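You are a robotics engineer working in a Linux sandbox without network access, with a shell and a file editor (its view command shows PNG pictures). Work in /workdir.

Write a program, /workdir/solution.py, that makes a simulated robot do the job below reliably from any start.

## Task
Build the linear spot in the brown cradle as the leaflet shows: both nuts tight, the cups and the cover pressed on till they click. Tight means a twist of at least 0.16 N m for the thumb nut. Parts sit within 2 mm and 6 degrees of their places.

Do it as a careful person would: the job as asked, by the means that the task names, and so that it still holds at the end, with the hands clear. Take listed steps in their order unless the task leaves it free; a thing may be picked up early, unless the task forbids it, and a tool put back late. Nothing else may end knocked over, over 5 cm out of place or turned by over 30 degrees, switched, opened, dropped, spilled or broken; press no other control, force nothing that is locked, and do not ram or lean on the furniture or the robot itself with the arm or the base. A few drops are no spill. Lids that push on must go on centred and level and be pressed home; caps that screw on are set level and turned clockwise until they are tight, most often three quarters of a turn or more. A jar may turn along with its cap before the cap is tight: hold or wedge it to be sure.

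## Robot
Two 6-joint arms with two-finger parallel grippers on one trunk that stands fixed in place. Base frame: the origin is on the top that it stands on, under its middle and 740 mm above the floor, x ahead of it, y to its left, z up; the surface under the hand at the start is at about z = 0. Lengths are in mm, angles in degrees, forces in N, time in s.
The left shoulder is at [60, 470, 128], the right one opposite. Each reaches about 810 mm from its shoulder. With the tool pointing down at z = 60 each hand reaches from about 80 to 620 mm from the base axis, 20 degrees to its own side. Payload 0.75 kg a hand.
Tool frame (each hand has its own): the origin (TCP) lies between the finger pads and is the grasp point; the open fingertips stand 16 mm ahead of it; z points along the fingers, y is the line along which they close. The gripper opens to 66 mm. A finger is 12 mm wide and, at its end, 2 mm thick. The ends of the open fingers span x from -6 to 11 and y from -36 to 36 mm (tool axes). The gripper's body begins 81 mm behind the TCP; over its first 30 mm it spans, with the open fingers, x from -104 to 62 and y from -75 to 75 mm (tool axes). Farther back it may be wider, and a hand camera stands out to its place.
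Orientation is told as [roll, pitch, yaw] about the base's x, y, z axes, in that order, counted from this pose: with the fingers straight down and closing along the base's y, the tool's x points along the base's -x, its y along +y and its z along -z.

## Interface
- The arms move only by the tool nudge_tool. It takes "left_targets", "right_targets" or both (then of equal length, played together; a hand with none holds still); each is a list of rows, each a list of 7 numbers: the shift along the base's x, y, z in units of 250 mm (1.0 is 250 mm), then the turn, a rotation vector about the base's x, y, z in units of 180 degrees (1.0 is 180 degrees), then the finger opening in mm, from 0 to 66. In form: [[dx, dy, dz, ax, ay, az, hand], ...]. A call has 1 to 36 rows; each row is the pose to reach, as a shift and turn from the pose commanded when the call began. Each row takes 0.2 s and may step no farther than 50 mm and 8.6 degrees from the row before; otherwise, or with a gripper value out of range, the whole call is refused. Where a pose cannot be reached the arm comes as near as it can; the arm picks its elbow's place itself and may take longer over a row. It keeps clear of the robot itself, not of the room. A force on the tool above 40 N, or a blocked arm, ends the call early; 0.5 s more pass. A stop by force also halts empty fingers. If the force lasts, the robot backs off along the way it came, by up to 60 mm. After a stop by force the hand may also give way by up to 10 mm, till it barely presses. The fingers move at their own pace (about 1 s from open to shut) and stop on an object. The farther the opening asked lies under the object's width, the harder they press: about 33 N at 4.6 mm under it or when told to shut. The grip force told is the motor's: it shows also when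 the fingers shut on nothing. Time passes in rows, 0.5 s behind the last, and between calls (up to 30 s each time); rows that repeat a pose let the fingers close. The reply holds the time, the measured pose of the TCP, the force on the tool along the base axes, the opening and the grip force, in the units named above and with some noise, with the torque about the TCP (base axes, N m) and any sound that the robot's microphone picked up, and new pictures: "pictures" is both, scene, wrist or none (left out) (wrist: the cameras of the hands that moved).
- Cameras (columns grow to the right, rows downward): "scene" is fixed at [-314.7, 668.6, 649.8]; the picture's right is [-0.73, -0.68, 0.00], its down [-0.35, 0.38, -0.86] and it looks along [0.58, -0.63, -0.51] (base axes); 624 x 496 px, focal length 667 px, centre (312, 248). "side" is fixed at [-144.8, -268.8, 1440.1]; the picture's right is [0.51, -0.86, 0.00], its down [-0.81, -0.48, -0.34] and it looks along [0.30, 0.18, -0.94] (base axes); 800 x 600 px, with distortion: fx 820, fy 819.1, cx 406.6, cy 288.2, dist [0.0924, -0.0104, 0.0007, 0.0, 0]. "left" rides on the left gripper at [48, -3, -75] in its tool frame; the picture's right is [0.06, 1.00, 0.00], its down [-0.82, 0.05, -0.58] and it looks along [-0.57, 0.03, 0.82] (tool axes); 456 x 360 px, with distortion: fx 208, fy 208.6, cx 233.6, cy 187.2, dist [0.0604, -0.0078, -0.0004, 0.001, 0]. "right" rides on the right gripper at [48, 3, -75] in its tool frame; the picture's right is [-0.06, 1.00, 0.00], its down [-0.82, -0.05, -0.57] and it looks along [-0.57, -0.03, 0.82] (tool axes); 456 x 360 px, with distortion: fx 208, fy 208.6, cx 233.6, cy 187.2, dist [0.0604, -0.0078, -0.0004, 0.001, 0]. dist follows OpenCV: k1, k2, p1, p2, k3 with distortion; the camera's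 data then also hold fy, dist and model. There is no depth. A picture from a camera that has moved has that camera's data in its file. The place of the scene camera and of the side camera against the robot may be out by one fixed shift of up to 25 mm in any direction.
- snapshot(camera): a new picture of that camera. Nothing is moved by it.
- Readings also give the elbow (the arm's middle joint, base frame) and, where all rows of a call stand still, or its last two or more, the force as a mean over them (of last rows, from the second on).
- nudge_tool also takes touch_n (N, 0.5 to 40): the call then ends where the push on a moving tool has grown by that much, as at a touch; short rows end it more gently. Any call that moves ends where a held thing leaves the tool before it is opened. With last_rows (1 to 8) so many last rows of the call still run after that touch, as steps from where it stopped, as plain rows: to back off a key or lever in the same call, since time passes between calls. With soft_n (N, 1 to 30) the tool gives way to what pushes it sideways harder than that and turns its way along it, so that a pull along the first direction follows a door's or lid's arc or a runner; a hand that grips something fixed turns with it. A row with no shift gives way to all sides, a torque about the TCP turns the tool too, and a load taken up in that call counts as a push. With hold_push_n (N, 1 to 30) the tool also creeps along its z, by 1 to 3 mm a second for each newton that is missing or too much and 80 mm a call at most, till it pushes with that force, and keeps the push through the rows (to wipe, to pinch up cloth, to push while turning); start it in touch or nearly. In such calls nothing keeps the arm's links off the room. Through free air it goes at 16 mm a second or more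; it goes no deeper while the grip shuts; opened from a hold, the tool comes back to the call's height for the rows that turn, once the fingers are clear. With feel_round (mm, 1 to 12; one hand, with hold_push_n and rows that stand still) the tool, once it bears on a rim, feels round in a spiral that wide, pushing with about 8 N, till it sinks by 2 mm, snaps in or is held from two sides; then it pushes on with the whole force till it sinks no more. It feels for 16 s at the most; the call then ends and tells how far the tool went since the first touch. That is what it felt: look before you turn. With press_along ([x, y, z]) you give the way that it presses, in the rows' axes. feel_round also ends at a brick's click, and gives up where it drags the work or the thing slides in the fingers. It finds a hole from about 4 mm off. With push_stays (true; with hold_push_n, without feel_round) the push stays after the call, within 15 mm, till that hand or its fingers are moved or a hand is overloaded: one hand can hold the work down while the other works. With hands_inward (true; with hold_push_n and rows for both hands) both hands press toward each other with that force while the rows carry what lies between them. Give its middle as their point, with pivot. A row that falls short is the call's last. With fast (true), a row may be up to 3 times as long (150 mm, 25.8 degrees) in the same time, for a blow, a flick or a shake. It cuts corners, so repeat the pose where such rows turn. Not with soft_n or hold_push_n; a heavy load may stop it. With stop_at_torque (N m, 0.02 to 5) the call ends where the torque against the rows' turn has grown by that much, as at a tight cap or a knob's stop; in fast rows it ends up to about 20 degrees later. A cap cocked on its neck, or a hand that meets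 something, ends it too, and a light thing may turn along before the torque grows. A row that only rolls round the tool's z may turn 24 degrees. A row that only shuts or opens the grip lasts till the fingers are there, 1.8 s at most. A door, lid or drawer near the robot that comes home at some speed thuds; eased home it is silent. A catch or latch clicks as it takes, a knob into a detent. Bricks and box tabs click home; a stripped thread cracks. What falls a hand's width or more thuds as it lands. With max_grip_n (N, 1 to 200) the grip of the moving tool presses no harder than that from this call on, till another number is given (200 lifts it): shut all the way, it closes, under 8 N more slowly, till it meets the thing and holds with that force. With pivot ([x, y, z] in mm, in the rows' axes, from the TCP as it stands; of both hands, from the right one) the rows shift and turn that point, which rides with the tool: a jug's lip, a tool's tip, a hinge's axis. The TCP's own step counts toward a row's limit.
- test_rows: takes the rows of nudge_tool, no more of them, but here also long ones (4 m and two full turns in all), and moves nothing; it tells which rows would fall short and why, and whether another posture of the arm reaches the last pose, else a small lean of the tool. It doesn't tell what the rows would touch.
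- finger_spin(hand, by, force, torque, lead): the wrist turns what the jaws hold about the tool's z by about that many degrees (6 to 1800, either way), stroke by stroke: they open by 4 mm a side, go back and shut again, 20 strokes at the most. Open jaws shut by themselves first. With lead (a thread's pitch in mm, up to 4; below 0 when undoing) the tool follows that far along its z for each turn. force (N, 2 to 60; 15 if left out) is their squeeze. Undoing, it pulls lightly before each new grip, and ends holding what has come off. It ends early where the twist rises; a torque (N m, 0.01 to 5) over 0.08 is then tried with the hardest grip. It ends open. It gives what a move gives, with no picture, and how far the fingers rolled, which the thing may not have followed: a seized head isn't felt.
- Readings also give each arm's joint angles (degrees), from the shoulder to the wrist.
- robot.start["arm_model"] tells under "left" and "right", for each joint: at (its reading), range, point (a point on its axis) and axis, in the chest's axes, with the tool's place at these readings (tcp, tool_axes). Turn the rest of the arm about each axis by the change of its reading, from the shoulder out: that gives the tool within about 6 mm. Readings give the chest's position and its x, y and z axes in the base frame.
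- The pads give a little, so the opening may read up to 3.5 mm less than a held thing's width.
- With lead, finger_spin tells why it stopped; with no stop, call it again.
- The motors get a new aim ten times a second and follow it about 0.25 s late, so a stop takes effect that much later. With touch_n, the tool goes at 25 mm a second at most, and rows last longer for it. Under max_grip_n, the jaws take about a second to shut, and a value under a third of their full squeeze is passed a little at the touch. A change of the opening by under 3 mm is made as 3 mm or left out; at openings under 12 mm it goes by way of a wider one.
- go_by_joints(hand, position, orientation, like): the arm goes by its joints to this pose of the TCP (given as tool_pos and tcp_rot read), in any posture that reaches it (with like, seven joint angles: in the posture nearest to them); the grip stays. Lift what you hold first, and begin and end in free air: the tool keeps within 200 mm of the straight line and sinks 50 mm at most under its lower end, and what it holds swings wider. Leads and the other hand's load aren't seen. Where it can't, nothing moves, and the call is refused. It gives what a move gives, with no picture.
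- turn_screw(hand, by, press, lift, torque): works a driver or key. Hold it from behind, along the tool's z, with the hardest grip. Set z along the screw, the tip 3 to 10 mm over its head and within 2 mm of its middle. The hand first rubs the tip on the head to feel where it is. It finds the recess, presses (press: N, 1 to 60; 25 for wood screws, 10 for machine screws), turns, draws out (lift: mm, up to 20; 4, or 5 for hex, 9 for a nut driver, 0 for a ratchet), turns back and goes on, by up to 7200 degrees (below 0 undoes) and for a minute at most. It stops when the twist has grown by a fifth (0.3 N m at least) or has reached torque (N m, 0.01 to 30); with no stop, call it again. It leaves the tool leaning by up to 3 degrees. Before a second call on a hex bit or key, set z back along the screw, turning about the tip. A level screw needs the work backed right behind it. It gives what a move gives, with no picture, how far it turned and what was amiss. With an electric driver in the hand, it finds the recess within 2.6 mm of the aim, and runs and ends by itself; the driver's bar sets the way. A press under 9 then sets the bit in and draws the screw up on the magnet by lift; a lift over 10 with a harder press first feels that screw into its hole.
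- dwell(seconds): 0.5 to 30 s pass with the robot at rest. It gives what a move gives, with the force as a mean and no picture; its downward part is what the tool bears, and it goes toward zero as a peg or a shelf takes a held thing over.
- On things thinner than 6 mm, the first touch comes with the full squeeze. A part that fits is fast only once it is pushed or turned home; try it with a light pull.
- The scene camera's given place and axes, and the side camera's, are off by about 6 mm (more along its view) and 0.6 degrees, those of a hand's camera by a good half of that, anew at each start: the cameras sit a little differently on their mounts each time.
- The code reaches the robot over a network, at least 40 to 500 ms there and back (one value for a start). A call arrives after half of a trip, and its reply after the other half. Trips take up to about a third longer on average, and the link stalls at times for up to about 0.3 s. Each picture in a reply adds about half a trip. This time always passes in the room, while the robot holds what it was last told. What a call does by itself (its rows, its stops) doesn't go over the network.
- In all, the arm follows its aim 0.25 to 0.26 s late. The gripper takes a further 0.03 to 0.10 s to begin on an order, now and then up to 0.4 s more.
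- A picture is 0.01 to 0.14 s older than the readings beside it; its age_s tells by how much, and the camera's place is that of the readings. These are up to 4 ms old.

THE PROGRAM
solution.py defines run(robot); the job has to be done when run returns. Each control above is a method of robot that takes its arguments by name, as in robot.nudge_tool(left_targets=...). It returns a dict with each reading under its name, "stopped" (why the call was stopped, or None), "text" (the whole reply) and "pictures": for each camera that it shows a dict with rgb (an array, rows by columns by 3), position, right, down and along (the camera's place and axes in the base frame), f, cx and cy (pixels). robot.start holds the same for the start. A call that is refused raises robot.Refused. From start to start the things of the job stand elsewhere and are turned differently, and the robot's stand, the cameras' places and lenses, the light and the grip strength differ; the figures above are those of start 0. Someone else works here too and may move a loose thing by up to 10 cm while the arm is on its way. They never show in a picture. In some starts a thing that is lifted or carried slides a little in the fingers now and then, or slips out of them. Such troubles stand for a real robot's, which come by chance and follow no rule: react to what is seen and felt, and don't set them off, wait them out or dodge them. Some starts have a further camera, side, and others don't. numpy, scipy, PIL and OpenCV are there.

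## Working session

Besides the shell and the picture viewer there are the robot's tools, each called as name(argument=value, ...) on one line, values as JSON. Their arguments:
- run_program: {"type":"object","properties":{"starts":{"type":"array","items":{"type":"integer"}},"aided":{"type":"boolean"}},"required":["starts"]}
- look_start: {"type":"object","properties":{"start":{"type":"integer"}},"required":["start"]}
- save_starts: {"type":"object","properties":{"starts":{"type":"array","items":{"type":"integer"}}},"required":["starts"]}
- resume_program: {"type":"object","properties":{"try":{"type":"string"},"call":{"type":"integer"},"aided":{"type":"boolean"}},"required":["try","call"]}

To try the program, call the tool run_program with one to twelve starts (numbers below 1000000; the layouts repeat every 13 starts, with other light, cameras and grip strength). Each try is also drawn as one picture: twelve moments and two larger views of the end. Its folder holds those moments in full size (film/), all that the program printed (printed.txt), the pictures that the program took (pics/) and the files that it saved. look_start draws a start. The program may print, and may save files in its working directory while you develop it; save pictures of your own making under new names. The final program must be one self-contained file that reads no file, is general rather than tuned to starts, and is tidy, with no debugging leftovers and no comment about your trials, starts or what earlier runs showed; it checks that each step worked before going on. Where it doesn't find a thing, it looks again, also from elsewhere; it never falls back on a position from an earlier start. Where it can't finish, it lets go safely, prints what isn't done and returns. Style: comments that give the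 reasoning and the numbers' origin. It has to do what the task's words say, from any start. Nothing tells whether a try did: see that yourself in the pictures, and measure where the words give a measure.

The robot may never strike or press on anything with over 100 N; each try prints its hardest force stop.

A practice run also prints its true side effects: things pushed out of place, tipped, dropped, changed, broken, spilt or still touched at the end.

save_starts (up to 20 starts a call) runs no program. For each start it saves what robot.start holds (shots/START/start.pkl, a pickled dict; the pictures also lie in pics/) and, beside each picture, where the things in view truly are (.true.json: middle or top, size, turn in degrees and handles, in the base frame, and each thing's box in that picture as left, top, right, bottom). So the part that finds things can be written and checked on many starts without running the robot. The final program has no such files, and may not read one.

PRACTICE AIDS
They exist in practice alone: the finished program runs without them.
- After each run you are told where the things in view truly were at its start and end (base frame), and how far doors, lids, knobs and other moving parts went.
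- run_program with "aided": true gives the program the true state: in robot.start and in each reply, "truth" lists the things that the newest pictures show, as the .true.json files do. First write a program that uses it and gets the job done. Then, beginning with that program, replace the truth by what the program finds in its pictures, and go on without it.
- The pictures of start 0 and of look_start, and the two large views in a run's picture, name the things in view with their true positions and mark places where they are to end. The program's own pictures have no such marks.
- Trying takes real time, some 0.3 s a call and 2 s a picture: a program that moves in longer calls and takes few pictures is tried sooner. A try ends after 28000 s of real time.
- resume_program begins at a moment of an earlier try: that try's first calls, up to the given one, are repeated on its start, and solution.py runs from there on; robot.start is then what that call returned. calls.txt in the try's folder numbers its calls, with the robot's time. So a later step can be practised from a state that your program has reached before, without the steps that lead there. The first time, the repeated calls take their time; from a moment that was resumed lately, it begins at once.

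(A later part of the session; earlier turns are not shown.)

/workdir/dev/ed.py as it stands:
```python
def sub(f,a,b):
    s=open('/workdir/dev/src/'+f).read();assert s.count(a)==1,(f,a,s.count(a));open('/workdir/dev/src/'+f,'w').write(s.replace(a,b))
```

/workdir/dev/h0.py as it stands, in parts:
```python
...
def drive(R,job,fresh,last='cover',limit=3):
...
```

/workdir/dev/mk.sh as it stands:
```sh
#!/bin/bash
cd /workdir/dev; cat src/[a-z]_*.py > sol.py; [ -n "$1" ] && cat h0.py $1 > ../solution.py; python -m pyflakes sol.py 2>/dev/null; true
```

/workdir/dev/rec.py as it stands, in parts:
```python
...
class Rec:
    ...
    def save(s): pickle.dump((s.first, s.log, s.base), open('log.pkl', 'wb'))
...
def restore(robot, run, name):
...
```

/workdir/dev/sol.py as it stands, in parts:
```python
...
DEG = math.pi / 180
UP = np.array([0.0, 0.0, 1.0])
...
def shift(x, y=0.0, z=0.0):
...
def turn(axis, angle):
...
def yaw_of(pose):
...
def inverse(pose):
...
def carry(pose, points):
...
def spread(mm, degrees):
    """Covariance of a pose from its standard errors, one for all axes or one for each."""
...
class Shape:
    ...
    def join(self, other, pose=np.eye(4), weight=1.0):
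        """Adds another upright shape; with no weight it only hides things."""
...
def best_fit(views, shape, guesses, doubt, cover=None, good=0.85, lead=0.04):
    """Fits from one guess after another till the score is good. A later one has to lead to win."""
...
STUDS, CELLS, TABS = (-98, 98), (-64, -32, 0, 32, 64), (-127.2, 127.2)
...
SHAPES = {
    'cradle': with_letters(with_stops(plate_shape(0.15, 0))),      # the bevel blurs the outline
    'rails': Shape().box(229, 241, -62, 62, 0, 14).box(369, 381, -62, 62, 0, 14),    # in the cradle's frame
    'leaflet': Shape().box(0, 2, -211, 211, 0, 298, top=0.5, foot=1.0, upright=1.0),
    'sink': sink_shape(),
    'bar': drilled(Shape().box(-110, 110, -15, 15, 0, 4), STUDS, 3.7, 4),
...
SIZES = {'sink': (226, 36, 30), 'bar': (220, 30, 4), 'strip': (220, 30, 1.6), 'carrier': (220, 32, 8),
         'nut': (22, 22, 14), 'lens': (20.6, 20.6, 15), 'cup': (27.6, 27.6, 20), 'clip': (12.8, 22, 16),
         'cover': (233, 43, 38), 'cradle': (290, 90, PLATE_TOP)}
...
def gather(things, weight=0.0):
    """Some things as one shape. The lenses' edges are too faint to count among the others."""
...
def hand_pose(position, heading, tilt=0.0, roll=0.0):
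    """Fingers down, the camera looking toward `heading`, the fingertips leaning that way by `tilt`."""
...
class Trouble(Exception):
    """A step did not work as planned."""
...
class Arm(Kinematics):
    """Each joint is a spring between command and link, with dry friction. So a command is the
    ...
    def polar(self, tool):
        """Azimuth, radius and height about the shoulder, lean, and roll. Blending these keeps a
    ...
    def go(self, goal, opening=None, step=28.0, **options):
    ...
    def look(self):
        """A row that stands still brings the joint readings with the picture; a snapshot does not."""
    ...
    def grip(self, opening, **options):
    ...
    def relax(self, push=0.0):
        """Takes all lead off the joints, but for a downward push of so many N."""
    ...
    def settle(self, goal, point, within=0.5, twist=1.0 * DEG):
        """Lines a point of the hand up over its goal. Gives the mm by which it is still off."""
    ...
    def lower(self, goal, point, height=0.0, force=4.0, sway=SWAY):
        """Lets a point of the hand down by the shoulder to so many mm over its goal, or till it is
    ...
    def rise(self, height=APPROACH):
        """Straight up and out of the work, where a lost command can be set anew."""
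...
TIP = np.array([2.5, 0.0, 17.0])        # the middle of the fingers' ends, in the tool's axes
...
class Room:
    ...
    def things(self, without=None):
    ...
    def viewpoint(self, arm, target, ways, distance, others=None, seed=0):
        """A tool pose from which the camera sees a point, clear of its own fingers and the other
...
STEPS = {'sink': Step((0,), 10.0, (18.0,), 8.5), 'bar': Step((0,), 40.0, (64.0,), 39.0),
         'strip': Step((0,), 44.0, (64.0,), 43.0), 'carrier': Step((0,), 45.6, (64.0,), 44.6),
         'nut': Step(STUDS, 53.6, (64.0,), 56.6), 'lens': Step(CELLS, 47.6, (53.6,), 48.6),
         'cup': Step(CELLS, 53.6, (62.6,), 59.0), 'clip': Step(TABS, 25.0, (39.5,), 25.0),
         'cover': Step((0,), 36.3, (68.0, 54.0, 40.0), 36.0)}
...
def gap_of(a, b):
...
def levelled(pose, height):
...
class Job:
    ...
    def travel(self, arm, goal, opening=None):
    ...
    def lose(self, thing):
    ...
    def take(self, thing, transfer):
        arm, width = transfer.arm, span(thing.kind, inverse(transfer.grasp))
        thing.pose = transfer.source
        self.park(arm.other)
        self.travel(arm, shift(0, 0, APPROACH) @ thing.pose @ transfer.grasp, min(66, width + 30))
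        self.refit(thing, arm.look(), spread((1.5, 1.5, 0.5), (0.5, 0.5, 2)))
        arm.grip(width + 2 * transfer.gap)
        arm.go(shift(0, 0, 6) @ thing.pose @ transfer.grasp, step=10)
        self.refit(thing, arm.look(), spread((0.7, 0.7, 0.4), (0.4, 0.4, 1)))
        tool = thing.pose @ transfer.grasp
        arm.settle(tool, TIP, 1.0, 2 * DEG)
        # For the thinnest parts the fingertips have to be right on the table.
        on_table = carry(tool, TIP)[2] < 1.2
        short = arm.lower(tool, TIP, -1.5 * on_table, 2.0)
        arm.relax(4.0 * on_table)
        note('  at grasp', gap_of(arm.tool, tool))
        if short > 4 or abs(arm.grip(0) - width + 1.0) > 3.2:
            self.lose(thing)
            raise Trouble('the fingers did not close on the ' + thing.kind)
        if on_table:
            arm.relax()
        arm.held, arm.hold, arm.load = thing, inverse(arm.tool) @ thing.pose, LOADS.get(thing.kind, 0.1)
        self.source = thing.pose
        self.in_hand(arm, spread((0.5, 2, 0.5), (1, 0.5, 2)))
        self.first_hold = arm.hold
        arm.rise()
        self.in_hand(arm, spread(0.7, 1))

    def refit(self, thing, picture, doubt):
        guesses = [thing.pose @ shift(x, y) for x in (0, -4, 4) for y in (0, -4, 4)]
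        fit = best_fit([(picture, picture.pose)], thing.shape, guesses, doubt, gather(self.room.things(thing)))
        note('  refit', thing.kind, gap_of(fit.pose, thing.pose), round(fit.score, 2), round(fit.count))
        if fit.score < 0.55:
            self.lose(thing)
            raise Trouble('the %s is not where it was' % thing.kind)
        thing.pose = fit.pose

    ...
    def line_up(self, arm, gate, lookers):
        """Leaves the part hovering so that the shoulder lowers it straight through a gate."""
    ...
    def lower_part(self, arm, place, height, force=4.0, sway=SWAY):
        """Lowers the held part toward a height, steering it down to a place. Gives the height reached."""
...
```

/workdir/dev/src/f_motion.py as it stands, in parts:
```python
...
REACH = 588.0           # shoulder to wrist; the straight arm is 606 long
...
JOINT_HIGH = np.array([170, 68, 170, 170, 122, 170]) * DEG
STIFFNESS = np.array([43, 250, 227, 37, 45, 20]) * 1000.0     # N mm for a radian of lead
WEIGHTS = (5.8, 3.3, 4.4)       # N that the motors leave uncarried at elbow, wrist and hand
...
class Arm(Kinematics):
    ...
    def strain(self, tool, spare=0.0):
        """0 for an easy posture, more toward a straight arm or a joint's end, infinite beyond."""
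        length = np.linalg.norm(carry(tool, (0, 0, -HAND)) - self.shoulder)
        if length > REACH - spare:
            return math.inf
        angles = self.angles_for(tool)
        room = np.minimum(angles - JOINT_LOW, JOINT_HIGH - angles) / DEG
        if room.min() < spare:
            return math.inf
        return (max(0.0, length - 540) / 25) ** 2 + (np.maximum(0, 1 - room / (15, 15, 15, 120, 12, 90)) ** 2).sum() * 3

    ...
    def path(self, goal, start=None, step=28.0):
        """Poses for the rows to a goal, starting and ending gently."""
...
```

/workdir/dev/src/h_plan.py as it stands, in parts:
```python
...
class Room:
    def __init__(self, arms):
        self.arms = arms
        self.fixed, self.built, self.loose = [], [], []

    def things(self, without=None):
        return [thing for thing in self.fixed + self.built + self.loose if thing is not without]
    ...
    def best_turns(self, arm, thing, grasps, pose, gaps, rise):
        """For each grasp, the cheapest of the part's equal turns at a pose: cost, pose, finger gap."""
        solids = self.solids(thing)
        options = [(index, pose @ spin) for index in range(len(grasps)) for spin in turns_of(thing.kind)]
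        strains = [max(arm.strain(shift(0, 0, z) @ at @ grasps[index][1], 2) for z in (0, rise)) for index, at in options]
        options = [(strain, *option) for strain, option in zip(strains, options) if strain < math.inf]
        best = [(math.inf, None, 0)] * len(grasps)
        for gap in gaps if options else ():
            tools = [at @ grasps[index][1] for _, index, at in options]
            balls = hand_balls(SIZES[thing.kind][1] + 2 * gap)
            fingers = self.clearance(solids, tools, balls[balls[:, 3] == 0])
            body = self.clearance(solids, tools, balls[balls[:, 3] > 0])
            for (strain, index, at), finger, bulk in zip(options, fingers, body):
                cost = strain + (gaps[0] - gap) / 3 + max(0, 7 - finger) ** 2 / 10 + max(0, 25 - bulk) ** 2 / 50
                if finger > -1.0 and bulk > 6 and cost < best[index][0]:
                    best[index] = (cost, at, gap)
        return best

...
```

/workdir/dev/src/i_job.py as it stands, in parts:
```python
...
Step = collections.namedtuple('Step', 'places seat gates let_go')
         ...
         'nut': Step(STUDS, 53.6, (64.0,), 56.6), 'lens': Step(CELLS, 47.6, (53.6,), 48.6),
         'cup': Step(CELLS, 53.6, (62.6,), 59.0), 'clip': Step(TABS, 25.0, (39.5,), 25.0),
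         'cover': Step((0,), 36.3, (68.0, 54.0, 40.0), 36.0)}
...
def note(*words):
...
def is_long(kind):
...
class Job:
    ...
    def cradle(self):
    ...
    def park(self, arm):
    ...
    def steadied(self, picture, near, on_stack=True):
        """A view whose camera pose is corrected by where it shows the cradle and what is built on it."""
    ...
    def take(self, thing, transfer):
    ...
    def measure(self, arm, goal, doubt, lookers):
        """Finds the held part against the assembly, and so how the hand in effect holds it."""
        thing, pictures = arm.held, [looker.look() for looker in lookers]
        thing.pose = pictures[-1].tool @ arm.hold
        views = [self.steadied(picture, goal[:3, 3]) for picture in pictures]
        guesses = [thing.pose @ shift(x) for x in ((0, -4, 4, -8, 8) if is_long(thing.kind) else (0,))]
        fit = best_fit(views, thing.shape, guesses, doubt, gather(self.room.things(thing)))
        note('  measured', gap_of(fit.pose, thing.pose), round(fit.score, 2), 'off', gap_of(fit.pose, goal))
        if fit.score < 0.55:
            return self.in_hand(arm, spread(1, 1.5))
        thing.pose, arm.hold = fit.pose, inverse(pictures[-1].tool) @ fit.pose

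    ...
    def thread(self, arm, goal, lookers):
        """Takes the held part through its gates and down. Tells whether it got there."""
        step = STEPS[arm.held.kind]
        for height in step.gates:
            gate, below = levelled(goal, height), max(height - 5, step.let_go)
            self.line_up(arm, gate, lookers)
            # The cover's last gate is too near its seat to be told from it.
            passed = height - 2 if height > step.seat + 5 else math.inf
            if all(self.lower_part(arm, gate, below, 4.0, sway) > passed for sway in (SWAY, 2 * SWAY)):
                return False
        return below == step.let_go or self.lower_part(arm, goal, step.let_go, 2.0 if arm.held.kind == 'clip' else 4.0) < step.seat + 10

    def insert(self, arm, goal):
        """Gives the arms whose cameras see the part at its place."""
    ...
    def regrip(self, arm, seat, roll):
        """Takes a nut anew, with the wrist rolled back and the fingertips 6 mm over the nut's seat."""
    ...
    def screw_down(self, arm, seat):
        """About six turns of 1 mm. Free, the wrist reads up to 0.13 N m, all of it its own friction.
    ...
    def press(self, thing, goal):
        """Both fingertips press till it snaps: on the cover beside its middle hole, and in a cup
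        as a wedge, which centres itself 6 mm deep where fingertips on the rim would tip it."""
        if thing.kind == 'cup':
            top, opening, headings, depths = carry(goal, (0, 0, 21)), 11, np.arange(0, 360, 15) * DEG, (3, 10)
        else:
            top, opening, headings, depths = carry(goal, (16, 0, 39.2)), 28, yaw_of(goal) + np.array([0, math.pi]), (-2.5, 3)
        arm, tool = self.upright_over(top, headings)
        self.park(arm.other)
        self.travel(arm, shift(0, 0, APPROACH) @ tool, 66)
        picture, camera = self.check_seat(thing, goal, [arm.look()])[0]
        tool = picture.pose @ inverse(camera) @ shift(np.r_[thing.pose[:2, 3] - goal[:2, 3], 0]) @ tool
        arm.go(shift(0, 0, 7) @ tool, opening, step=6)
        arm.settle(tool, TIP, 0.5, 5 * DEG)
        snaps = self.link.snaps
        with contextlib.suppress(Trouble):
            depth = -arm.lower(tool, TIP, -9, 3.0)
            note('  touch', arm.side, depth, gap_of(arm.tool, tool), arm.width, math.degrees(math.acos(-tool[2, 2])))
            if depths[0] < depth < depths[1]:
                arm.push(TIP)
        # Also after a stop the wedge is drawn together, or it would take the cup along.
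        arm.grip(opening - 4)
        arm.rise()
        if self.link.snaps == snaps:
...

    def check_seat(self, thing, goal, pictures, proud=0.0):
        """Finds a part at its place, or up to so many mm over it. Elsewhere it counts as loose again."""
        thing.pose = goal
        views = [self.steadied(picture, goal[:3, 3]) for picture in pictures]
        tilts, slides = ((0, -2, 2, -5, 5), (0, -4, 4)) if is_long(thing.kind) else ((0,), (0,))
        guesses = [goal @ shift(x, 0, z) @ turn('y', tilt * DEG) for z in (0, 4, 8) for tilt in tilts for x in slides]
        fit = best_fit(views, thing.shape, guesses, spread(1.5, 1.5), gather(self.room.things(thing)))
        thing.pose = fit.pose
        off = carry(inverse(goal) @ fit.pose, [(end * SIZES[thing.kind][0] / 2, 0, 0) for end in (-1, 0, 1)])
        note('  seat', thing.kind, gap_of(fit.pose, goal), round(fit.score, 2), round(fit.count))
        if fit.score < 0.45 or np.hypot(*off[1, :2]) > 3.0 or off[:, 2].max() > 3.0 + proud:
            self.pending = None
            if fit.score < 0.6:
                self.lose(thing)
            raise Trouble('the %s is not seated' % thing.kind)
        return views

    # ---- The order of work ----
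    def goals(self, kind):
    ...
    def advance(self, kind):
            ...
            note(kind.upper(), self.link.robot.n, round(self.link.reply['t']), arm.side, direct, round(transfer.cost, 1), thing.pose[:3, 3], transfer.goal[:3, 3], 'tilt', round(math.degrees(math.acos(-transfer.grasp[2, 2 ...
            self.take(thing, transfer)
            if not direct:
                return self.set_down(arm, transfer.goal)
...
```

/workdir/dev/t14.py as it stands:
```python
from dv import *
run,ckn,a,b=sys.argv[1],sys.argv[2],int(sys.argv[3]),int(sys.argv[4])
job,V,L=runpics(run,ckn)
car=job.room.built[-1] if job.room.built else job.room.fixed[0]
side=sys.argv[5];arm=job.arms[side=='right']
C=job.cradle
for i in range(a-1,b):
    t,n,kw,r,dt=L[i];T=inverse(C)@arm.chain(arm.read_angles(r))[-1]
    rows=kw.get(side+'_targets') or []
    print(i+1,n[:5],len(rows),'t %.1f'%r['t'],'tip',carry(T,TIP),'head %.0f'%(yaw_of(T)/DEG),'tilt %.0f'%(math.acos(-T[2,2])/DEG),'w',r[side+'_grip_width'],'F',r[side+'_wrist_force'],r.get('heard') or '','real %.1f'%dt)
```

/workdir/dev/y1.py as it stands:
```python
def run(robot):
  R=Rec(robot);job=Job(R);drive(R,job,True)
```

```bash
cd /workdir/dev; cat > /tmp/e.py <<'EOF'
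import sys; sys.path.insert(0,'/workdir/dev')
from ed import sub
sub('f_motion.py','''STIFFNESS = np''','''# Wrist, ends of the rail, camera housing (tool axes), and how near test_rows lets each come to the base's axis.
KEEP_OFF = np.array([(0, 0, -HAND, 148), (0, 52, -98, 142), (0, -52, -98, 142), (-78, 0, -108, 120)])
STIFFNESS = np''')
sub('f_motion.py','''        length = np.linalg.norm(carry(tool, (0, 0, -HAND)) - self.shoulder)
        if length > REACH - spare:
''','''        points = carry(tool, KEEP_OFF[:, :3]) - self.shoulder
        length = np.linalg.norm(points[0])
        if length > REACH - spare or (np.hypot(*points.T[:2]) < KEEP_OFF[:, 3] + spare).any():
''')
sub('h_plan.py','''        self.fixed, self.built, self.loose = [], [], []
''','''        self.fixed, self.built, self.loose = [], [], []
        self.failed = []                # tool poses at which a part could not be taken
''')
sub('h_plan.py','''            for (strain, index, at), finger, bulk in zip(options, fingers, body):
                cost = strain + (gaps[0] - gap) / 3 + max(0, 7 - finger) ** 2 / 10 + max(0, 25 - bulk) ** 2 / 50
''','''            for (strain, index, at), tool, finger, bulk in zip(options, tools, fingers, body):
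                cost = strain + (gaps[0] - gap) / 3 + max(0, 7 - finger) ** 2 / 10 + max(0, 25 - bulk) ** 2 / 50
                cost += sum(2 for other in self.failed if math.dist(carry(tool, (20, 0, -100)), carry(other, (20, 0, -100))) < 12)
''')
sub('i_job.py','''            self.take(thing, transfer)
''','''            self.room.failed.append(transfer.source @ transfer.grasp)
            self.take(thing, transfer)
            self.room.failed.pop()
''')
EOF
python /tmp/e.py; sed -i 's/^    R.base, R.first, state = U(\(.*\)).load()$/&\n    if hasattr(state,"room") and not hasattr(state.room,"failed"): state.room.failed=[]/' rec.py; tail -4 rec.py; grep -v "aligned\|CHECKP\|measured\|settled\|stops so far" ../runs/040_start28/out.txt | sed -n '/^STRIP/,$p' | cut -c1-170 | head -50; ls ../runs/040_start28/ck_*
```

```text
        def persistent_load(self, p): return R
    R.base, R.first, state = U(open(sorted(glob.glob(f'/workdir/runs/{run}*'))[0] + f'/ck_{name}.pkl', 'rb')).load()
    if hasattr(state,"room") and not hasattr(state.room,"failed"): state.room.failed=[]
    return R, state
STRIP 200 460 left True 15.1 [528.33 171.97   0.9 ] [378.72 -62.61  44.  ] tilt 21 3.5
  refit strip [-0.   -0.28 -0.1  -0.03 -0.21 -0.17] 0.66 48
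  refit strip [-0.2  -0.14 -0.16 -0.02 -0.1  -0.06] 0.63 51
  at grasp [-1.24  0.04 -1.06  0.21 -0.07 -0.22]
   real 652 cpu 68
TROUBLE 216 the fingers did not close on the strip
  found [(0.9, array([515.26, 172.3 ,   1.09]))] near [527.91 172.18   0.  ]
STRIP 224 522 left True 7.8 [515.26 172.3    1.09] [378.72 -62.61  44.  ] tilt 29 9.0
  refit strip [ 0.07  0.28 -0.05 -0.04 -0.43 -0.13] 0.7 43
  refit strip [-0.22 -0.49 -0.14 -0.03 -0.17 -0.2 ] 0.54 46
   real 672 cpu 71
TROUBLE 229 the strip is not where it was
  found [(0.82, array([515.01, 172.42,   1.82]))] near [515.54 172.23   0.  ]
STRIP 237 553 left True 7.8 [515.01 172.42   1.82] [378.72 -62.61  44.  ] tilt 29 9.0
  refit strip [-0.41  0.14 -0.11 -0.03 -0.33 -0.33] 0.69 45
  refit strip [-0.22  0.11 -0.18 -0.04 -0.2  -0.14] 0.59 46
  at grasp [-0.36  0.08 -0.69  0.01  0.6  -0.08]
   real 705 cpu 75
TROUBLE 254 the fingers did not close on the strip
  found [(0.95, array([502.99, 171.66,   0.62]))] near [515.24 173.05   0.  ]
STRIP 262 614 left True 5.8 [502.99 171.66   0.62] [378.72 -62.61  44.  ] tilt 29 9.0
  refit strip [ 0.23  0.03 -0.06 -0.04 -0.31 -0.11] 0.76 42
  refit strip [-0.16 -0.4  -0.13 -0.02 -0.14 -0.14] 0.61 46
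  at grasp [-1.64  0.43 -1.39 -0.    0.38  0.19]
Traceback (most recent call last):
  File "solution.py", line 12, in adv
    try:advance(self,kind)
        ~~~~~~~^^^^^^^^^^^
  File "/workdir/runs/040_start28/sol.py", line 1794, in advance
    self.take(thing, transfer)
    ~~~~~~~~~^^^^^^^^^^^^^^^^^
  File "/workdir/runs/040_start28/sol.py", line 1551, in take
    raise Trouble('the fingers did not close on the ' + thing.kind)
sol.Trouble: the fingers did not close on the strip

   real 733 cpu 79
Traceback (most recent call last):
  File "solution.py", line 12, in adv
    try:advance(self,kind)
        ~~~~~~~^^^^^^^^^^^
  File "/workdir/runs/040_start28/sol.py", line 1794, in advance
    self.take(thing, transfer)
    ~~~~~~~~~^^^^^^^^^^^^^^^^^
  File "/workdir/runs/040_start28/sol.py", line 1551, in take
    raise Trouble('the fingers did not close on the ' + thing.kind)
sol.Trouble: the fingers did not close on the strip

During handling of the above exception, another exception occurred:

Traceback (most recent call last):
../runs/040_start28/ck_151.pkl
../runs/040_start28/ck_200.pkl
../runs/040_start28/ck_218.pkl
../runs/040_start28/ck_231.pkl
../runs/040_start28/ck_256.pkl
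../runs/040_start28/ck_98.pkl
```

```bash
cd /workdir/dev; grep -v "aligned\|CHECKP\|measured\|settled\|stops so far" ../runs/039_start15/out.txt | sed -n '/^STRIP/,$p' | cut -c1-170 | head -12; python t14.py 040_start28 200 208 216 left
cat > y4.py <<'EOF'
def run(robot):
  R,job=restore(robot,'040_start28','200')
  for t in job.room.things():t.shape=SHAPES[t.kind]
  arm=job.arms[0];thing=[t for t in job.room.loose if t.kind=='strip'][0]
  try:
    for tilt,push,roll in((5,4,0),(5,9,0),(13,9,0),(21,9,0),(21,9,1.5),(21,9,-1.5),(29,9,0),(21,14,0),(5,9,1.5),(5,9,-1.5)):
      def tool():
        P=levelled(thing.pose,0.0)
        if P[1,0]>0:P=P@turn('z',math.pi)
        return P@shift(-30,0,.07*abs(tilt-5))@hand_pose((0,0,0),0,tilt*DEG,roll*DEG)@shift(-TIP)
      job.travel(arm,shift(0,0,30)@tool(),60)
      p=arm.look();fit=best_fit([(p,p.pose)],thing.shape,[thing.pose@shift(0,y) for y in(0,-13,13,-7,7,-17,17)],spread((2,2,.5),(.5,.5,3)),good=.9);thing.pose=fit.pose
      print('strip',fit.pose[:3,3],round(fit.score,2),round(yaw_of(fit.pose)/DEG,1))
      arm.grip(38);arm.go(shift(0,0,6)@tool(),step=10);arm.settle(tool(),TIP,1.0,2*DEG)
      arm.lower(tool(),TIP,-1.5,2.0);arm.relax(push);g0=gap_of(arm.tool,tool());z0=carry(arm.tool,TIP)[2]
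      w=arm.grip(0);print('TRY',R.n,tilt,push,roll,'width',w,'gap',g0,'z',round(z0,2),round(carry(arm.tool,TIP)[2],2),gap_of(arm.tool,tool())[:3],R.log[-1][3]['left_wrist_force'])
      arm.relax()
      if w>20:
        arm.rise(12);print('   lifted',arm.width);arm.look();arm.lower(tool(),TIP,-1,2.0,0);arm.relax()
        arm.grip(38)
      arm.rise()
  except Exception:print(traceback.format_exc())
  R.save()
EOF
./mk.sh y4.py
```

```text
STRIP 179 430 left True 14.4 [528.18 172.03   0.47] [378.84 -62.    44.  ] tilt 29 3.5
  refit strip [ 0.29 -0.14 -0.03 -0.04 -0.2   0.13] 0.85 43
  refit strip [ 0.08 -0.08 -0.34 -0.08 -0.14 -0.04] 0.86 47
  at grasp [-1.36  1.02 -1.29  0.01 -0.02 -0.11]
   real 363 cpu 34
TROUBLE 195 the fingers did not close on the strip
  found [(np.float64(0.99), array([524.95, 171.88,   0.41]))] near [527.94 171.67   0.  ]
STRIP 203 487 left True 11.7 [524.95 171.88   0.41] [378.84 -62.    44.  ] tilt 29 3.5
  refit strip [-0.09 -0.21 -0.23 -0.1  -0.28 -0.13] 0.85 44
  refit strip [ 0.19  0.05 -0.14 -0.08 -0.25 -0.07] 0.85 46
  at grasp [-1.72  0.27 -0.67 -0.03  0.65 -0.08]
  in hand [ 0.37  0.   -0.1  -0.35 -0.13 -0.05] 0.79 43 28.8
208 nudge 13 t 487.0 tip [ 249.77 -149.97    8.14] head -1 tilt 21 w 37.0 F [-1.3, -0.1, 0.5]  real 1.4
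209 nudge 13 t 490.2 tip [ 249.18 -149.42    3.98] head -0 tilt 21 w 37.0 F [-2.4, 0.5, 0.8]  real 1.5
210 nudge 13 t 493.4 tip [ 249.81 -150.52    3.21] head -0 tilt 21 w 37.0 F [1.4, -1.0, 1.8]  real 1.4
211 nudge 13 t 496.5 tip [ 249.35 -148.52    3.09] head -0 tilt 21 w 36.7 F [-1.6, 0.6, 3.1]  real 1.5
212 nudge 13 t 499.7 tip [ 249.65 -148.48    3.07] head -1 tilt 21 w 36.5 F [-3.1, 1.8, 5.0]  real 1.6
213 nudge 13 t 502.9 tip [ 249.42 -148.6     3.06] head -0 tilt 21 w 36.5 F [-0.3, 1.8, 7.4]  real 1.7
214 nudge 3 t 504.1 tip [ 249.44 -148.64    3.08] head -0 tilt 21 w 36.5 F [3.3, -1.2, 3.7]  real 0.6
215 nudge 3 t 505.2 tip [ 249.11 -148.76    3.19] head -0 tilt 21 w 37.0 F [3.2, -1.1, -0.3]  real 0.6
216 nudge 1 t 506.4 tip [ 250.01 -148.6     4.26] head -0 tilt 21 w 0.0 F [-0.6, 2.3, -0.6]  real 0.9
```

resume_program(try="040_start28", call=200)

```text
start 28: the program ran to its end; ended at 934 s after 265 calls; force stops 0; side effects: none; picture: runs/042_start28/film.png
truly, at the start (base frame, mm): heat sink middle [194.0, 326.0, 27.0], turned 81.0 degrees; copper bar middle [355.0, 270.0, 16.0], turned -86.0 degrees; led strip middle [529.0, 175.0, 1.0], turned -92.0 degrees; lens carrier middle [258.0, 0.0, 4.0], turned -65.0 degrees; spring clip middle [378.0, -573.0, 8.0], turned -58.0 degrees; spring clip middle [634.0, -286.0, 8.0], turned -109.0 degrees; cell lens middle [239.0, -336.0, 8.0], turned 153.0 degrees; cell lens middle [192.0, -363.0, 8.0], turned 123.0 degrees; cell lens middle [384.0, -417.0, 8.0], turned 13.0 degrees; thumb nut middle [109.0, 21.0, 7.0], turned -9.0 degrees; thumb nut middle [362.0, -231.0, 7.0], turned -157.0 degrees; glare cup middle [321.0, -492.0, 10.0], turned 60.0 degrees; glare cup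 middle [224.0, -151.0, 10.0], turned -17.0 degrees; glare cup middle [349.0, -315.0, 10.0], turned 75.0 degrees; glare cup middle [244.0, -384.0, 10.0], turned 9.0 degrees; glare cup middle [490.0, -506.0, 10.0], turned -15.0 degrees
truly, at the end (base frame, mm): heat sink middle [380.0, -60.0, 37.0], turned 90.0 degrees; copper bar middle [381.0, -61.0, 42.0], turned -90.0 degrees; led strip middle [533.0, 170.0, 1.0], turned -90.0 degrees; lens carrier middle [258.0, 0.0, 4.0], turned -65.0 degrees; spring clip middle [378.0, -573.0, 8.0], turned -58.0 degrees; spring clip middle [634.0, -286.0, 8.0], turned -109.0 degrees; cell lens middle [239.0, -336.0, 8.0], turned 153.0 degrees; cell lens middle [468.0, -93.0, 8.0], turned 17.0 degrees; cell lens middle [480.0, 18.0, 8.0], turned 24.0 degrees; cell lens middle [384.0, -417.0, 8.0], turned 13.0 degrees; thumb nut middle [109.0, 21.0, 7.0], turned -9.0 degrees; thumb nut middle [362.0, -231.0, 7.0], turned -157.0 degrees; glare cup middle [321.0, -492.0, 10.0], turned 60.0 degrees; glare cup middle [224.0, -151.0, 10.0], turned -17.0 degrees; glare cup middle [349.0, -315.0, 10.0], turned 75.0 degrees; glare cup middle [244.0, -384.0, 10.0], turned 9.0 degrees
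```

```bash
cd /workdir/dev; cut -c1-200 ../runs/042_start28/out.txt | grep -v "stops so far" | head -60
```

```text
strip [528.37 171.7    0.75] 0.73 88.3
TRY 214 5 4 0 width 28.9 gap [-0.87  0.57 -0.17  0.18  0.04 -0.08] z 0.24 0.2 [-0.64  0.82 -0.14] [1.1, -0.1, 1.1]
   lifted 28.9
strip [530.11 171.78   0.62] 0.82 88.1
TRY 239 5 9 0 width 28.9 gap [-0.13  0.04  0.01  0.11  0.13 -0.05] z 0.01 0.02 [ 0.07 -0.16 -0.02] [2.0, -1.5, 8.3]
   lifted 28.9
strip [531.06 171.47   0.48] 0.77 88.3
TRY 263 13 9 0 width 28.9 gap [-0.1  -0.02 -0.29 -0.02 -0.18 -0.1 ] z 0.87 1.23 [ 0.38 -0.69 -0.77] [2.4, -1.7, 5.9]
   lifted 28.9
strip [530.76 171.24   0.41] 0.75 88.3
TRY 293 21 9 0 width 28.9 gap [-0.7  -0.01 -0.58  0.2   0.09  0.01] z 1.9 1.83 [ 0.07  0.06 -0.82] [1.1, -0.6, 7.3]
   lifted 28.9
strip [532.94 169.16   0.34] 0.79 88.7
TRY 317 21 9 1.5 width 28.6 gap [-1.    0.39 -1.17  0.11 -0.29 -0.2 ] z 2.6 2.15 [-0.9  -3.29 -0.86] [-0.2, -0.5, 10.6]
   lifted 28.6
strip [530.43 170.25   0.31] 0.75 89.3
TRY 337 21 9 -1.5 width 28.6 gap [-0.21 -0.53 -1.5   0.57 -0.08  0.44] z 2.62 2.5 [ 0.88  0.35 -1.85] [-0.4, -0.9, 5.7]
   lifted 28.6
strip [530.61 167.81   0.29] 0.69 89.1
TRY 367 29 9 0 width 28.9 gap [-0.91  0.24 -0.93  0.33 -0.46  0.15] z 2.98 2.91 [ 0.3   0.11 -1.56] [2.6, -0.9, 10.1]
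   lifted 28.9
strip [530.58 166.66   0.19] 0.82 89.4
TRY 394 21 14 0 width 28.9 gap [-0.83 -0.09 -0.62  0.37  0.01  0.26] z 1.99 1.94 [ 0.63 -0.36 -1.15] [0.3, -2.6, 9.6]
   lifted 28.9
strip [531.4  165.75   0.13] 0.78 90.0
TRY 421 5 9 1.5 width 28.9 gap [-0.78  0.07 -0.44  0.43 -0.27 -0.06] z 0.5 0.2 [-0.64 -2.95 -0.22] [2.4, -2.8, 8.7]
   lifted 28.9
strip [532.05 166.34   0.04] 0.79 90.4
TRY 451 5 9 -1.5 width 28.9 gap [-0.76  0.71 -0.69  0.08 -0.02  0.11] z 0.74 0.53 [-0.42  1.39 -0.54] [1.8, -0.8, 5.4]
   lifted 28.9
```

```bash
cd /workdir/dev; cat > /tmp/e.py <<'EOF'
import sys; sys.path.insert(0,'/workdir/dev')
from ed import sub
sub('i_job.py','''        # For the thinnest parts the fingertips have to be right on the table.
''','''        # The fingertips ride over the thinnest parts unless they are pressed onto the table.
''')
sub('i_job.py','arm.relax(4.0 * on_table)','arm.relax(9.0 * on_table)')
sub('i_job.py','''        if fit.score < 0.55:
            self.lose(thing)''','''        if fit.score < 0.48:
            self.lose(thing)''')
EOF
python /tmp/e.py
cat > y5.py <<'EOF'
import sol
def run(robot):
  R,job=restore(robot,'040_start31','739')
  STEPS['cup']=STEPS['cup']._replace(let_go=62.8)
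  look=Arm.look
  def lk(arm):
    p=look(arm);T=R.log[-1][3].get('truth') or []
    T=T['things'] if isinstance(T,dict) else T
    print('    truth',R.n,' '.join('%s(%d %d %d y%d)'%(t['name'][-4:],*t['centre'],t['yaw']) for t in sorted(T,key=lambda t:(t['name'],t['centre'][1])) if t['centre'][2]>30 and t['name'] in('cell lens','glare cup')))
    return p
  Arm.look=lk
  def thread(self,arm,goal,lookers):
    gate=levelled(goal,62.6);self.line_up(arm,gate,lookers);self.lower_part(arm,gate,62.8,2.0);return True
  Job.thread=thread
  drive(R,job,False,'cup')
EOF
./mk.sh y5.py
```

```text
(no output)
```

resume_program(try="040_start31", call=739, aided=true)

```text
start 31: the program ran to its end; ended at 2376 s after 301 calls; force stops 0; side effects: none; picture: runs/043_start31/film.png
truly, at the start (base frame, mm): heat sink middle [162.0, 276.0, 27.0], turned 46.0 degrees; copper bar middle [326.0, 271.0, 16.0], turned -100.0 degrees; led strip middle [412.0, 245.0, 15.0], turned -90.0 degrees; lens carrier middle [517.0, 329.0, 4.0], turned 54.0 degrees; spring clip middle [308.0, -382.0, 8.0], turned 87.0 degrees; spring clip middle [455.0, -307.0, 8.0], turned 124.0 degrees; cell lens middle [434.0, -202.0, 8.0], turned 164.0 degrees; cell lens middle [435.0, 85.0, 8.0], turned 49.0 degrees; cell lens middle [507.0, -40.0, 8.0], turned -160.0 degrees; cell lens middle [324.0, -452.0, 8.0], turned 79.0 degrees; cell lens middle [392.0, -304.0, 8.0], turned -52.0 degrees; thumb nut middle [314.0, -196.0, 7.0], turned -1.0 degrees; thumb nut middle [449.0, -79.0, 7.0], turned -86.0 degrees; glare cup middle [280.0, -145.0, 10.0], turned -150.0 degrees; glare cup middle [516.0, -110.0, 10.0], turned 127.0 degrees; glare cup middle [197.0, -412.0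, 10.0], turned -90.0 degrees
truly, at the end (base frame, mm): heat sink middle [380.0, -60.0, 37.0], turned 90.0 degrees; copper bar middle [380.0, -60.0, 42.0], turned -90.0 degrees; led strip middle [380.0, -60.0, 45.0], turned -90.0 degrees; lens carrier middle [380.0, -60.0, 50.0], turned -90.0 degrees; spring clip middle [308.0, -382.0, 8.0], turned 87.0 degrees; spring clip middle [455.0, -307.0, 8.0], turned 124.0 degrees; cell lens middle [380.0, -60.0, 55.0], turned 157.0 degrees; cell lens middle [430.0, -13.0, 9.0], turned -108.0 degrees; cell lens middle [380.0, -28.0, 55.0], turned -111.0 degrees; cell lens middle [380.0, -124.0, 55.0], turned 46.0 degrees; cell lens middle [380.0, -92.0, 55.0], turned -61.0 degrees; thumb nut middle [380.0, -158.0, 61.0], turned -31.0 degrees; thumb nut middle [380.0, 38.0, 61.0], turned 4.0 degrees; glare cup middle [380.0, 4.0, 64.0], turned -116.0 degrees; glare cup middle [380.0, -28.0, 64.0], turned 153.0 degrees; glare cup middle [380.0, -124.0, 64.0], turned -12.0 degrees
built 16 troubles {'cup': 1} t 2376 real 796
```

```bash
cd /workdir/dev; cut -c1-220 ../runs/043_start31/out.txt | grep -v "stops so far\|aligned\|CHECKP\|refit\|in hand\|measured\|at grasp\|sink at" | awk '/truth/{k=$0; sub(/truth [0-9]+/,"",k); if(k==last) next; last=k} {print}' | head -150
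```

```text
CUP 739 1718 right True 0.1 [ 364.5  -563.39    0.34] [378.18 -60.71  53.6 ] tilt 5 9.0
    truth 742 lens(381 -93 55 y-60) lens(381 -60 55 y150) lens(381 -28 55 y-112) lens(381 3 55 y-177)
  settled 760 [ 0.45 -0.12 -0.1 ]
    truth 761 lens(380 -125 55 y46) lens(381 -93 55 y-60) lens(381 -60 55 y150) lens(381 -28 55 y-112) lens(381 3 55 y-177)
  settled 766 [ 0.08  0.06 -0.01]
  lowered to 62.8 770 [-0.71  1.03 -0.87  0.72  0.56 -0.12] [-1.7, -1.7, 0.3]
    truth 775 lens(380 -125 55 y46) lens(381 -93 55 y-60) lens(380 -60 55 y152) lens(381 -28 55 y-112) lens(381 3 55 y-177)
  seat cup [ 0.21  0.5   3.33  0.34 -0.09 -0.  ] 0.91 59
   real 60 cpu 4
TROUBLE 775 the cup is not seated
CUP 775 1802 right True 0.1 [377.68 -60.5   56.93] [378.18 -60.71  53.6 ] tilt 5 9.0
    truth 790 lens(381 -93 55 y-60) lens(380 -60 55 y152) lens(381 -28 55 y-112) lens(381 3 55 y-177)
  settled 796 [-0.44  0.72  0.11]
    truth 797 lens(380 -125 55 y46) lens(381 -93 55 y-60) lens(380 -60 55 y152) lens(381 -28 55 y-112) lens(381 3 55 y-177)
  settled 798 [ 0.19  0.31 -0.12]
  lowered to 62.8 801 [-0.09  0.48  0.55  0.35  0.71 -0.13] [-1.4, -1.7, -0.2]
    truth 806 lens(380 -125 55 y46) lens(381 -93 55 y-60) lens(381 -60 55 y157) lens(381 -28 55 y-112) lens(381 3 55 y-177)
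  seat cup [ 0.41 -0.35  1.55 -0.07 -0.31 -0.  ] 0.87 59
  touch right 7.717341983268767 [-1.39  0.25  7.85  0.26  1.58  0.08] 10.5 3.0041662243502225
  pushed 12 [ 0.24  0.23 -0.3 ] 10.5 [-1.4, -2.0, 8.6]
  pushed 15 [ 0.35  0.25 -0.51] 10.5 [0.9, 1.4, 14.3]
  # 821 {'heard': 'snap'}
  pushed 18 [ 0.09  0.11 -1.62] 10.5 [-0.4, -0.3, 15.5]
  seat cup [0.32 0.18 2.17 0.55 0.32 0.  ] 0.92 58
   real 184 cpu 5
CUP 826 1907 right True 0.1 [ 234.34 -272.72    0.22] [378.14 -92.28  53.6 ] tilt 5 9.0
    truth 839 lens(381 -93 55 y-60) lens(381 -60 55 y157) lens(381 -28 55 y-112) lens(381 3 55 y-177)
    truth 841 lens(380 -125 55 y46) lens(381 -93 55 y-60) lens(381 -60 55 y157) lens(381 -28 55 y-112) lens(381 3 55 y-177)
  settled 847 [-0.75  0.06 -0.02]
  settled 849 [-0.15 -0.22 -0.07]
  lowered to 62.8 852 [ 0.58 -0.56  0.25  0.76 -0.1  -0.07] [2.0, 2.1, 0.0]
    truth 857 lens(380 -125 55 y46) lens(380 -92 55 y-61) lens(381 -60 55 y157) lens(381 -28 55 y-112) lens(381 3 55 y-177)
  seat cup [ 0.37  0.29  1.56 -0.84 -0.08 -0.01] 0.86 58
  touch right 7.73475274753163 [-1.44  1.03  7.85  1.58  0.84 -0.21] 10.2 2.981661233153603
  pushed 12 [ 0.21 -0.18 -0.03] 10.2 [-1.7, -1.7, 9.4]
  pushed 15 [ 0.1  -0.15 -0.32] 10.2 [-0.3, 0.1, 11.9]
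  pushed 18 [ 0.19  0.03 -1.18] 10.2 [-1.4, -1.5, 16.1]
  pushed 21 [ 0.19 -0.07 -1.31] 10.2 [-1.7, -1.7, 17.9]
  # 874 {'heard': 'snap'}
  pushed 24 [-0.12 -0.75 -1.78] 9.8 [-1.4, -2.2, 22.5]
    truth 879 lens(380 -124 55 y46) lens(380 -92 55 y-61) lens(381 -60 55 y157) lens(381 -27 55 y-112) lens(381 4 55 y-177)
  seat cup [ 0.22  0.31  0.72 -0.75  0.15 -0.  ] 0.9 52
   real 322 cpu 7
CUP 879 2019 right True 0.8 [ 513.21 -110.02    0.09] [378.48 -27.84  53.6 ] tilt 13 9.0
    truth 881 lens(380 -92 55 y-61) lens(381 -60 55 y157) lens(381 -27 55 y-112) lens(381 4 55 y-177)  cup(381 -92 64 y125)
    truth 892 lens(380 -92 55 y-61) lens(381 -60 55 y157) lens(381 -27 55 y-112) lens(381 4 55 y-177)  cup(516 -109 40 y127)  cup(381 -92 64 y125)
    truth 894 lens(380 -92 55 y-61) lens(381 -60 55 y157) lens(381 -27 55 y-112) lens(381 4 55 y-177)  cup(381 -92 64 y125)  cup(381 -27 91 y168)
    truth 896 lens(380 -92 55 y-61) lens(381 -60 55 y157) lens(381 -27 55 y-112) lens(381 4 55 y-177)  cup(381 -92 64 y125)  cup(383 -26 81 y167)
  settled 898 [ 0.03 -0.07 -0.12]
    truth 899 lens(380 -92 55 y-61) lens(381 -60 55 y157) lens(381 -27 55 y-112) lens(381 4 55 y-177)  cup(381 -92 64 y125)  cup(382 -28 80 y167)
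  settled 899 [-0.29  0.06 -0.12]
  lowered to 62.8 902 [ 0.35 -0.54  0.17  0.67  0.34 -0.06] [1.5, 2.7, 1.9]
    truth 907 lens(380 -92 55 y-61) lens(381 -60 55 y157) lens(381 -27 55 y-111) lens(381 4 55 y-177)  cup(381 -92 64 y125)  cup(381 -28 65 y166)
  seat cup [ 0.31  0.52  1.39  0.28 -0.62  0.  ] 0.89 57
  touch right 8.343933443005952 [-0.69  0.19  8.44 -0.17  1.37 -0.08] 9.8 3.0099048828551593
  pushed 12 [ 0.24  0.15 -0.1 ] 9.8 [-1.0, -2.9, 7.8]
  pushed 15 [ 0.35  0.21 -0.19] 9.8 [-0.2, -0.3, 13.8]
  pushed 18 [ 0.43  0.29 -0.37] 9.8 [-2.0, -2.8, 14.4]
  # 925 {'heard': 'snap'}
  pushed 21 [ 0.6  -0.2  -1.21] 9.8 [-1.2, -2.9, 16.6]
    truth 930 lens(380 -92 55 y-61) lens(381 -60 55 y157) lens(381 -28 55 y-112)  cup(380 -92 64 y125)  cup(381 -28 64 y153)
  seat cup [ 0.26  0.44  0.81  0.11 -0.58  0.01] 0.87 52
   real 493 cpu 7
CUP 930 2126 right True 1.3 [ 277.64 -145.39    0.01] [378.47   4.1   53.6 ] tilt 13 9.0
    truth 932 lens(380 -125 55 y46) lens(380 -92 55 y-61) lens(381 -60 55 y157) lens(381 -28 55 y-112)  cup(381 -28 64 y153)
    truth 945 lens(380 -125 55 y46) lens(380 -92 55 y-61) lens(381 -60 55 y157) lens(381 -28 55 y-112)  cup(282 -145 42 y-149)  cup(381 -28 64 y153)
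    truth 947 lens(380 -92 55 y-61) lens(381 -60 55 y157) lens(381 -28 55 y-112)  cup(380 -92 64 y125)  cup(381 -28 64 y153)  cup(383 6 91 y-97)
    truth 949 lens(380 -92 55 y-61) lens(381 -60 55 y157) lens(381 -28 55 y-112)  cup(380 -92 64 y125)  cup(381 -28 64 y153)  cup(382 5 80 y-97)
  settled 949 [-0.11 -0.66 -0.31]
    truth 950 lens(380 -92 55 y-61) lens(381 -60 55 y157) lens(381 -28 55 y-112)  cup(380 -92 64 y125)  cup(381 -28 64 y153)  cup(382 6 80 y-97)
  settled 958 [-0.33  0.49 -0.04]
  lowered to 62.8 962 [-0.78  0.23 -1.37  0.12  0.59 -0.07] [0.5, -0.5, -0.5]
    truth 968 lens(380 -125 55 y46) lens(380 -92 55 y-61) lens(381 -60 55 y157) lens(381 -28 55 y-112)  cup(381 -28 64 y153)  cup(381 4 65 y-103)
  seat cup [ 0.27  0.49  1.12 -0.01  0.06 -0.02] 0.97 52
  touch left 7.0220349216532725 [-0.04  0.22  7.09  0.25  1.21 -0.06] 10.2 7.006126992377187
  pushed 12 [ 0.01  0.05 -0.29] 10.2 [2.6, -4.5, 10.6]
  pushed 15 [-0.63  0.47 -0.77] 10.2 [0.2, 0.0, 10.3]
  # 982 {'heard': 'snap'}
  pushed 18 [ 0.4  -0.35 -1.43] 10.0 [1.4, -2.8, 13.7]
    truth 987 lens(380 -124 55 y46) lens(380 -92 55 y-61) lens(380 -60 55 y157) lens(380 -28 55 y-111)  cup(380 -28 64 y153)  cup(380 4 64 y-116)
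  seat cup [ 0.51  0.42  0.23 -0.33  0.19 -0.02] 0.93 52
   real 656 cpu 9
CUP 987 2259 right True 1.3 [ 194.9  -411.73    0.09] [ 377.84 -124.18   53.6 ] tilt 11 9.0
    truth 1005 lens(380 -124 55 y46) lens(380 -92 55 y-61) lens(380 -60 55 y157) lens(380 -28 55 y-111)  cup(199 -411 41 y-90)  cup(380 -28 64 y153)  cup(380 4 64 y-116)
    truth 1007 lens(380 -124 55 y46) lens(380 -92 55 y-61) lens(380 -60 55 y157) lens(380 -28 55 y-111)  cup(381 -123 92 y-2)  cup(380 -28 64 y153)  cup(380 4 64 y-116)
    truth 1009 lens(380 -124 55 y46) lens(380 -92 55 y-61) lens(380 -60 55 y157) lens(380 -28 55 y-111)  cup(381 -123 80 y-2)  cup(380 -28 64 y153)  cup(380 4 64 y-116)
  settled 1009 [-0.16 -0.13 -0.42]
  settled 1010 [-0.14 -0.15 -0.42]
  lowered to 62.8 1014 [ 0.46 -0.45 -1.68  0.59  0.65  0.02] [1.0, 2.0, -0.5]
    truth 1019 lens(379 -124 55 y46) lens(380 -92 55 y-61) lens(380 -60 55 y157) lens(380 -28 55 y-111)  cup(380 -124 65 y-4)  cup(380 -28 64 y153)  cup(380 4 64 y-116)
  seat cup [-0.07  0.51  1.56 -0.65 -0.38 -0.01] 0.87 59
  touch right 6.8817365878676355 [-1.25  0.65  6.99  1.59  0.9   0.05] 10.8 2.9878164053690766
  pushed 12 [ 0.44 -0.01 -0.38] 10.8 [-1.4, -0.5, 8.7]
  pushed 15 [ 0.49 -0.05 -0.59] 10.5 [-1.8, -0.7, 11.2]
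  pushed 18 [ 0.42  0.04 -0.98] 10.2 [-0.8, -1.8, 14.2]
  pushed 21 [ 0.51  0.08 -1.53] 10.2 [-1.0, -0.6, 16.2]
  # 1034 {'heard': 'snap'}
  pushed 24 [ 0.29 -0.18 -2.28] 10.0 [0.8, 0.5, 21.9]
    truth 1039 lens(380 -124 55 y46) lens(380 -92 55 y-61) lens(380 -60 55 y157) lens(380 -28 55 y-111)  cup(380 -124 64 y-12)  cup(380 -28 64 y153)  cup(380 4 64 y-116)
  seat cup [ 0.09  0.42  0.79 -0.47 -0.09 -0.01] 0.89 52
   real 793 cpu 9
```

```bash
cd /workdir/dev; cat > /tmp/e.py <<'EOF'
import sys,re; sys.path.insert(0,'/workdir/dev')
from ed import sub
f='i_job.py'
sub(f,"'cup': Step(CELLS, 53.6, (62.6,), 59.0)","'cup': Step(CELLS, 53.6, (62.6,), 62.8)")
sub(f,"passed = height - 2 if height > step.seat + 5 else math.inf","passed = below + 3 if height > step.seat + 5 else math.inf")
sub(f,'''        fit = best_fit(views, thing.shape, guesses, doubt, gather(self.room.things(thing)))
        note('  measured',''','''        guesses.append(pictures[-1].tool @ self.first_hold)
        fit = best_fit(views, thing.shape, guesses, doubt, gather(self.room.things(thing)))
        note('  measured',''')
sub(f,'''        picture, camera = self.check_seat(thing, goal, [arm.look()])[0]
        tool = picture.pose @ inverse(camera) @ shift(np.r_[thing.pose[:2, 3] - goal[:2, 3], 0]) @ tool
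''','''        picture, camera = self.steadied(arm.look(), goal[:3, 3])
        tool = picture.pose @ inverse(camera) @ shift(np.r_[thing.pose[:2, 3] - goal[:2, 3], 0]) @ tool
''')
s=open('/workdir/dev/src/'+f).read()
a=s.index('    def check_seat(');b=s.index('    # ---- The order of work')
s=s[:a]+'''    def inspections(self, thing, goal, lookers):
        """Pictures of a place, first from where the hands are, then from the side by each arm."""
        for looker in lookers:
            looker.grip(66)
        yield [looker.look() for looker in lookers]
        across, middle = self.cradle[:3, 1], carry(goal, (0, 0, SIZES[thing.kind][2] / 2))
        for arm in (lookers[-1], lookers[-1].other):
            self.park(arm.other)
            tool = self.room.viewpoint(arm, middle, (UP + across, UP - across), 170 if is_long(thing.kind) else 135)
            if tool is not None:
                self.travel(arm, tool, 66)
                yield [arm.look()]

    def check_seat(self, thing, goal, lookers, proud=0.0):
        """Finds a part at its place, or up to so many mm over it, and gives the pictures that show
        it. Heights are judged poorly from above, so only after the views from the side does it
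        count as loose again."""
        tilts, slides = ((0, -2, 2, -5, 5), (0, -4, 4)) if is_long(thing.kind) else ((0,), (0,))
        guesses = [goal @ shift(x, 0, z) @ turn('y', tilt * DEG) for z in (0, 4, 8) for tilt in tilts for x in slides]
        ends = [(end * SIZES[thing.kind][0] / 2, 0, 0) for end in (-1, 0, 1)]
        thing.pose, fits = goal, []
        for pictures in self.inspections(thing, goal, lookers):
            views = [self.steadied(picture, goal[:3, 3]) for picture in pictures]
            fit = best_fit(views, thing.shape, guesses, spread(1.5, 1.5), gather(self.room.things(thing)))
            off = carry(inverse(goal) @ fit.pose, ends)
            note('  seat', thing.kind, self.link.robot.n, gap_of(fit.pose, goal), round(fit.score, 2), round(fit.count))
            if fit.score > 0.5 and np.hypot(*off[1, :2]) < 3.0 and off[:, 2].max() < 3.0 + proud:
                thing.pose = fit.pose
                return pictures
            fits.append(fit)
        fit = max(fits, key=lambda fit: fit.score)
        self.pending, thing.pose = None, fit.pose
        if fit.score < 0.6:
            self.lose(thing)
        raise Trouble('the %s is not seated' % thing.kind)

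'''+s[b:]
open('/workdir/dev/src/'+f,'w').write(s)
sub(f,'''        thing.pose = goal
        if kind == 'nut':
            if lookers is None:
                self.travel(arm, hand_pose(carry(goal, (0, 0, 40 + TIP[2])), arm.polar(goal)[0]), 66)
                self.check_seat(thing, goal, [arm.look()], 7.0)
                self.regrip(arm, goal, -120 * DEG)
            self.screw_down(arm, goal)
        elif kind in ('cup', 'cover'):
            lookers = [self.press(thing, goal)]
        lookers = lookers or [arm]
        lookers[-1].grip(66)
        pictures = [looker.look() for looker in lookers]
        self.check_seat(thing, goal, pictures)
''','''        thing.pose = goal
        if kind == 'nut':
            if lookers is None:
                self.check_seat(thing, goal, [arm], 7.0)
                self.park(arm.other)
                self.travel(arm, hand_pose(carry(goal, (0, 0, 40 + TIP[2])), arm.polar(goal)[0]), 66)
                self.regrip(arm, goal, -120 * DEG)
            self.screw_down(arm, goal)
        elif kind in ('cup', 'cover'):
            self.check_seat(thing, goal, lookers or [arm], 1.5)
            lookers = [self.press(thing, goal)]
        pictures = self.check_seat(thing, goal, lookers or [arm])
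''')
EOF
python /tmp/e.py; ./mk.sh y1.py; python t10.py 2>&1 | cut -c1-260
```

```text
Traceback (most recent call last):
  File "/workdir/dev/t10.py", line 15, in <module>
    try:thing,tr,direct=job.choose(kind)
                        ~~~~~~~~~~^^^^^^
  File "/workdir/dev/sol.py", line 1824, in choose
    table = self.room.transfers(things, goals, rise)
  File "/workdir/dev/sol.py", line 1270, in transfers
    places = [self.best_turns(arm, things[0], grasps, goal, (3.0,), rise) for goal in goals]
              ~~~~~~~~~~~~~~~^^^^^^^^^^^^^^^^^^^^^^^^^^^^^^^^^^^^^^^^^^^^
  File "/workdir/dev/sol.py", line 1248, in best_turns
    solids = self.solids(thing)
  File "/workdir/dev/sol.py", line 1225, in solids
    shape = gather(self.things(without)).join(ROBOT, weight=0)
            ~~~~~~^^^^^^^^^^^^^^^^^^^^^^
  File "/workdir/dev/sol.py", line 680, in gather
    shape.join(thing.shape, thing.pose, weight * (not thing.shape.is_clear))
                                                      ^^^^^^^^^^^^^^^^^^^^
AttributeError: 'Shape' object has no attribute 'is_clear'
```

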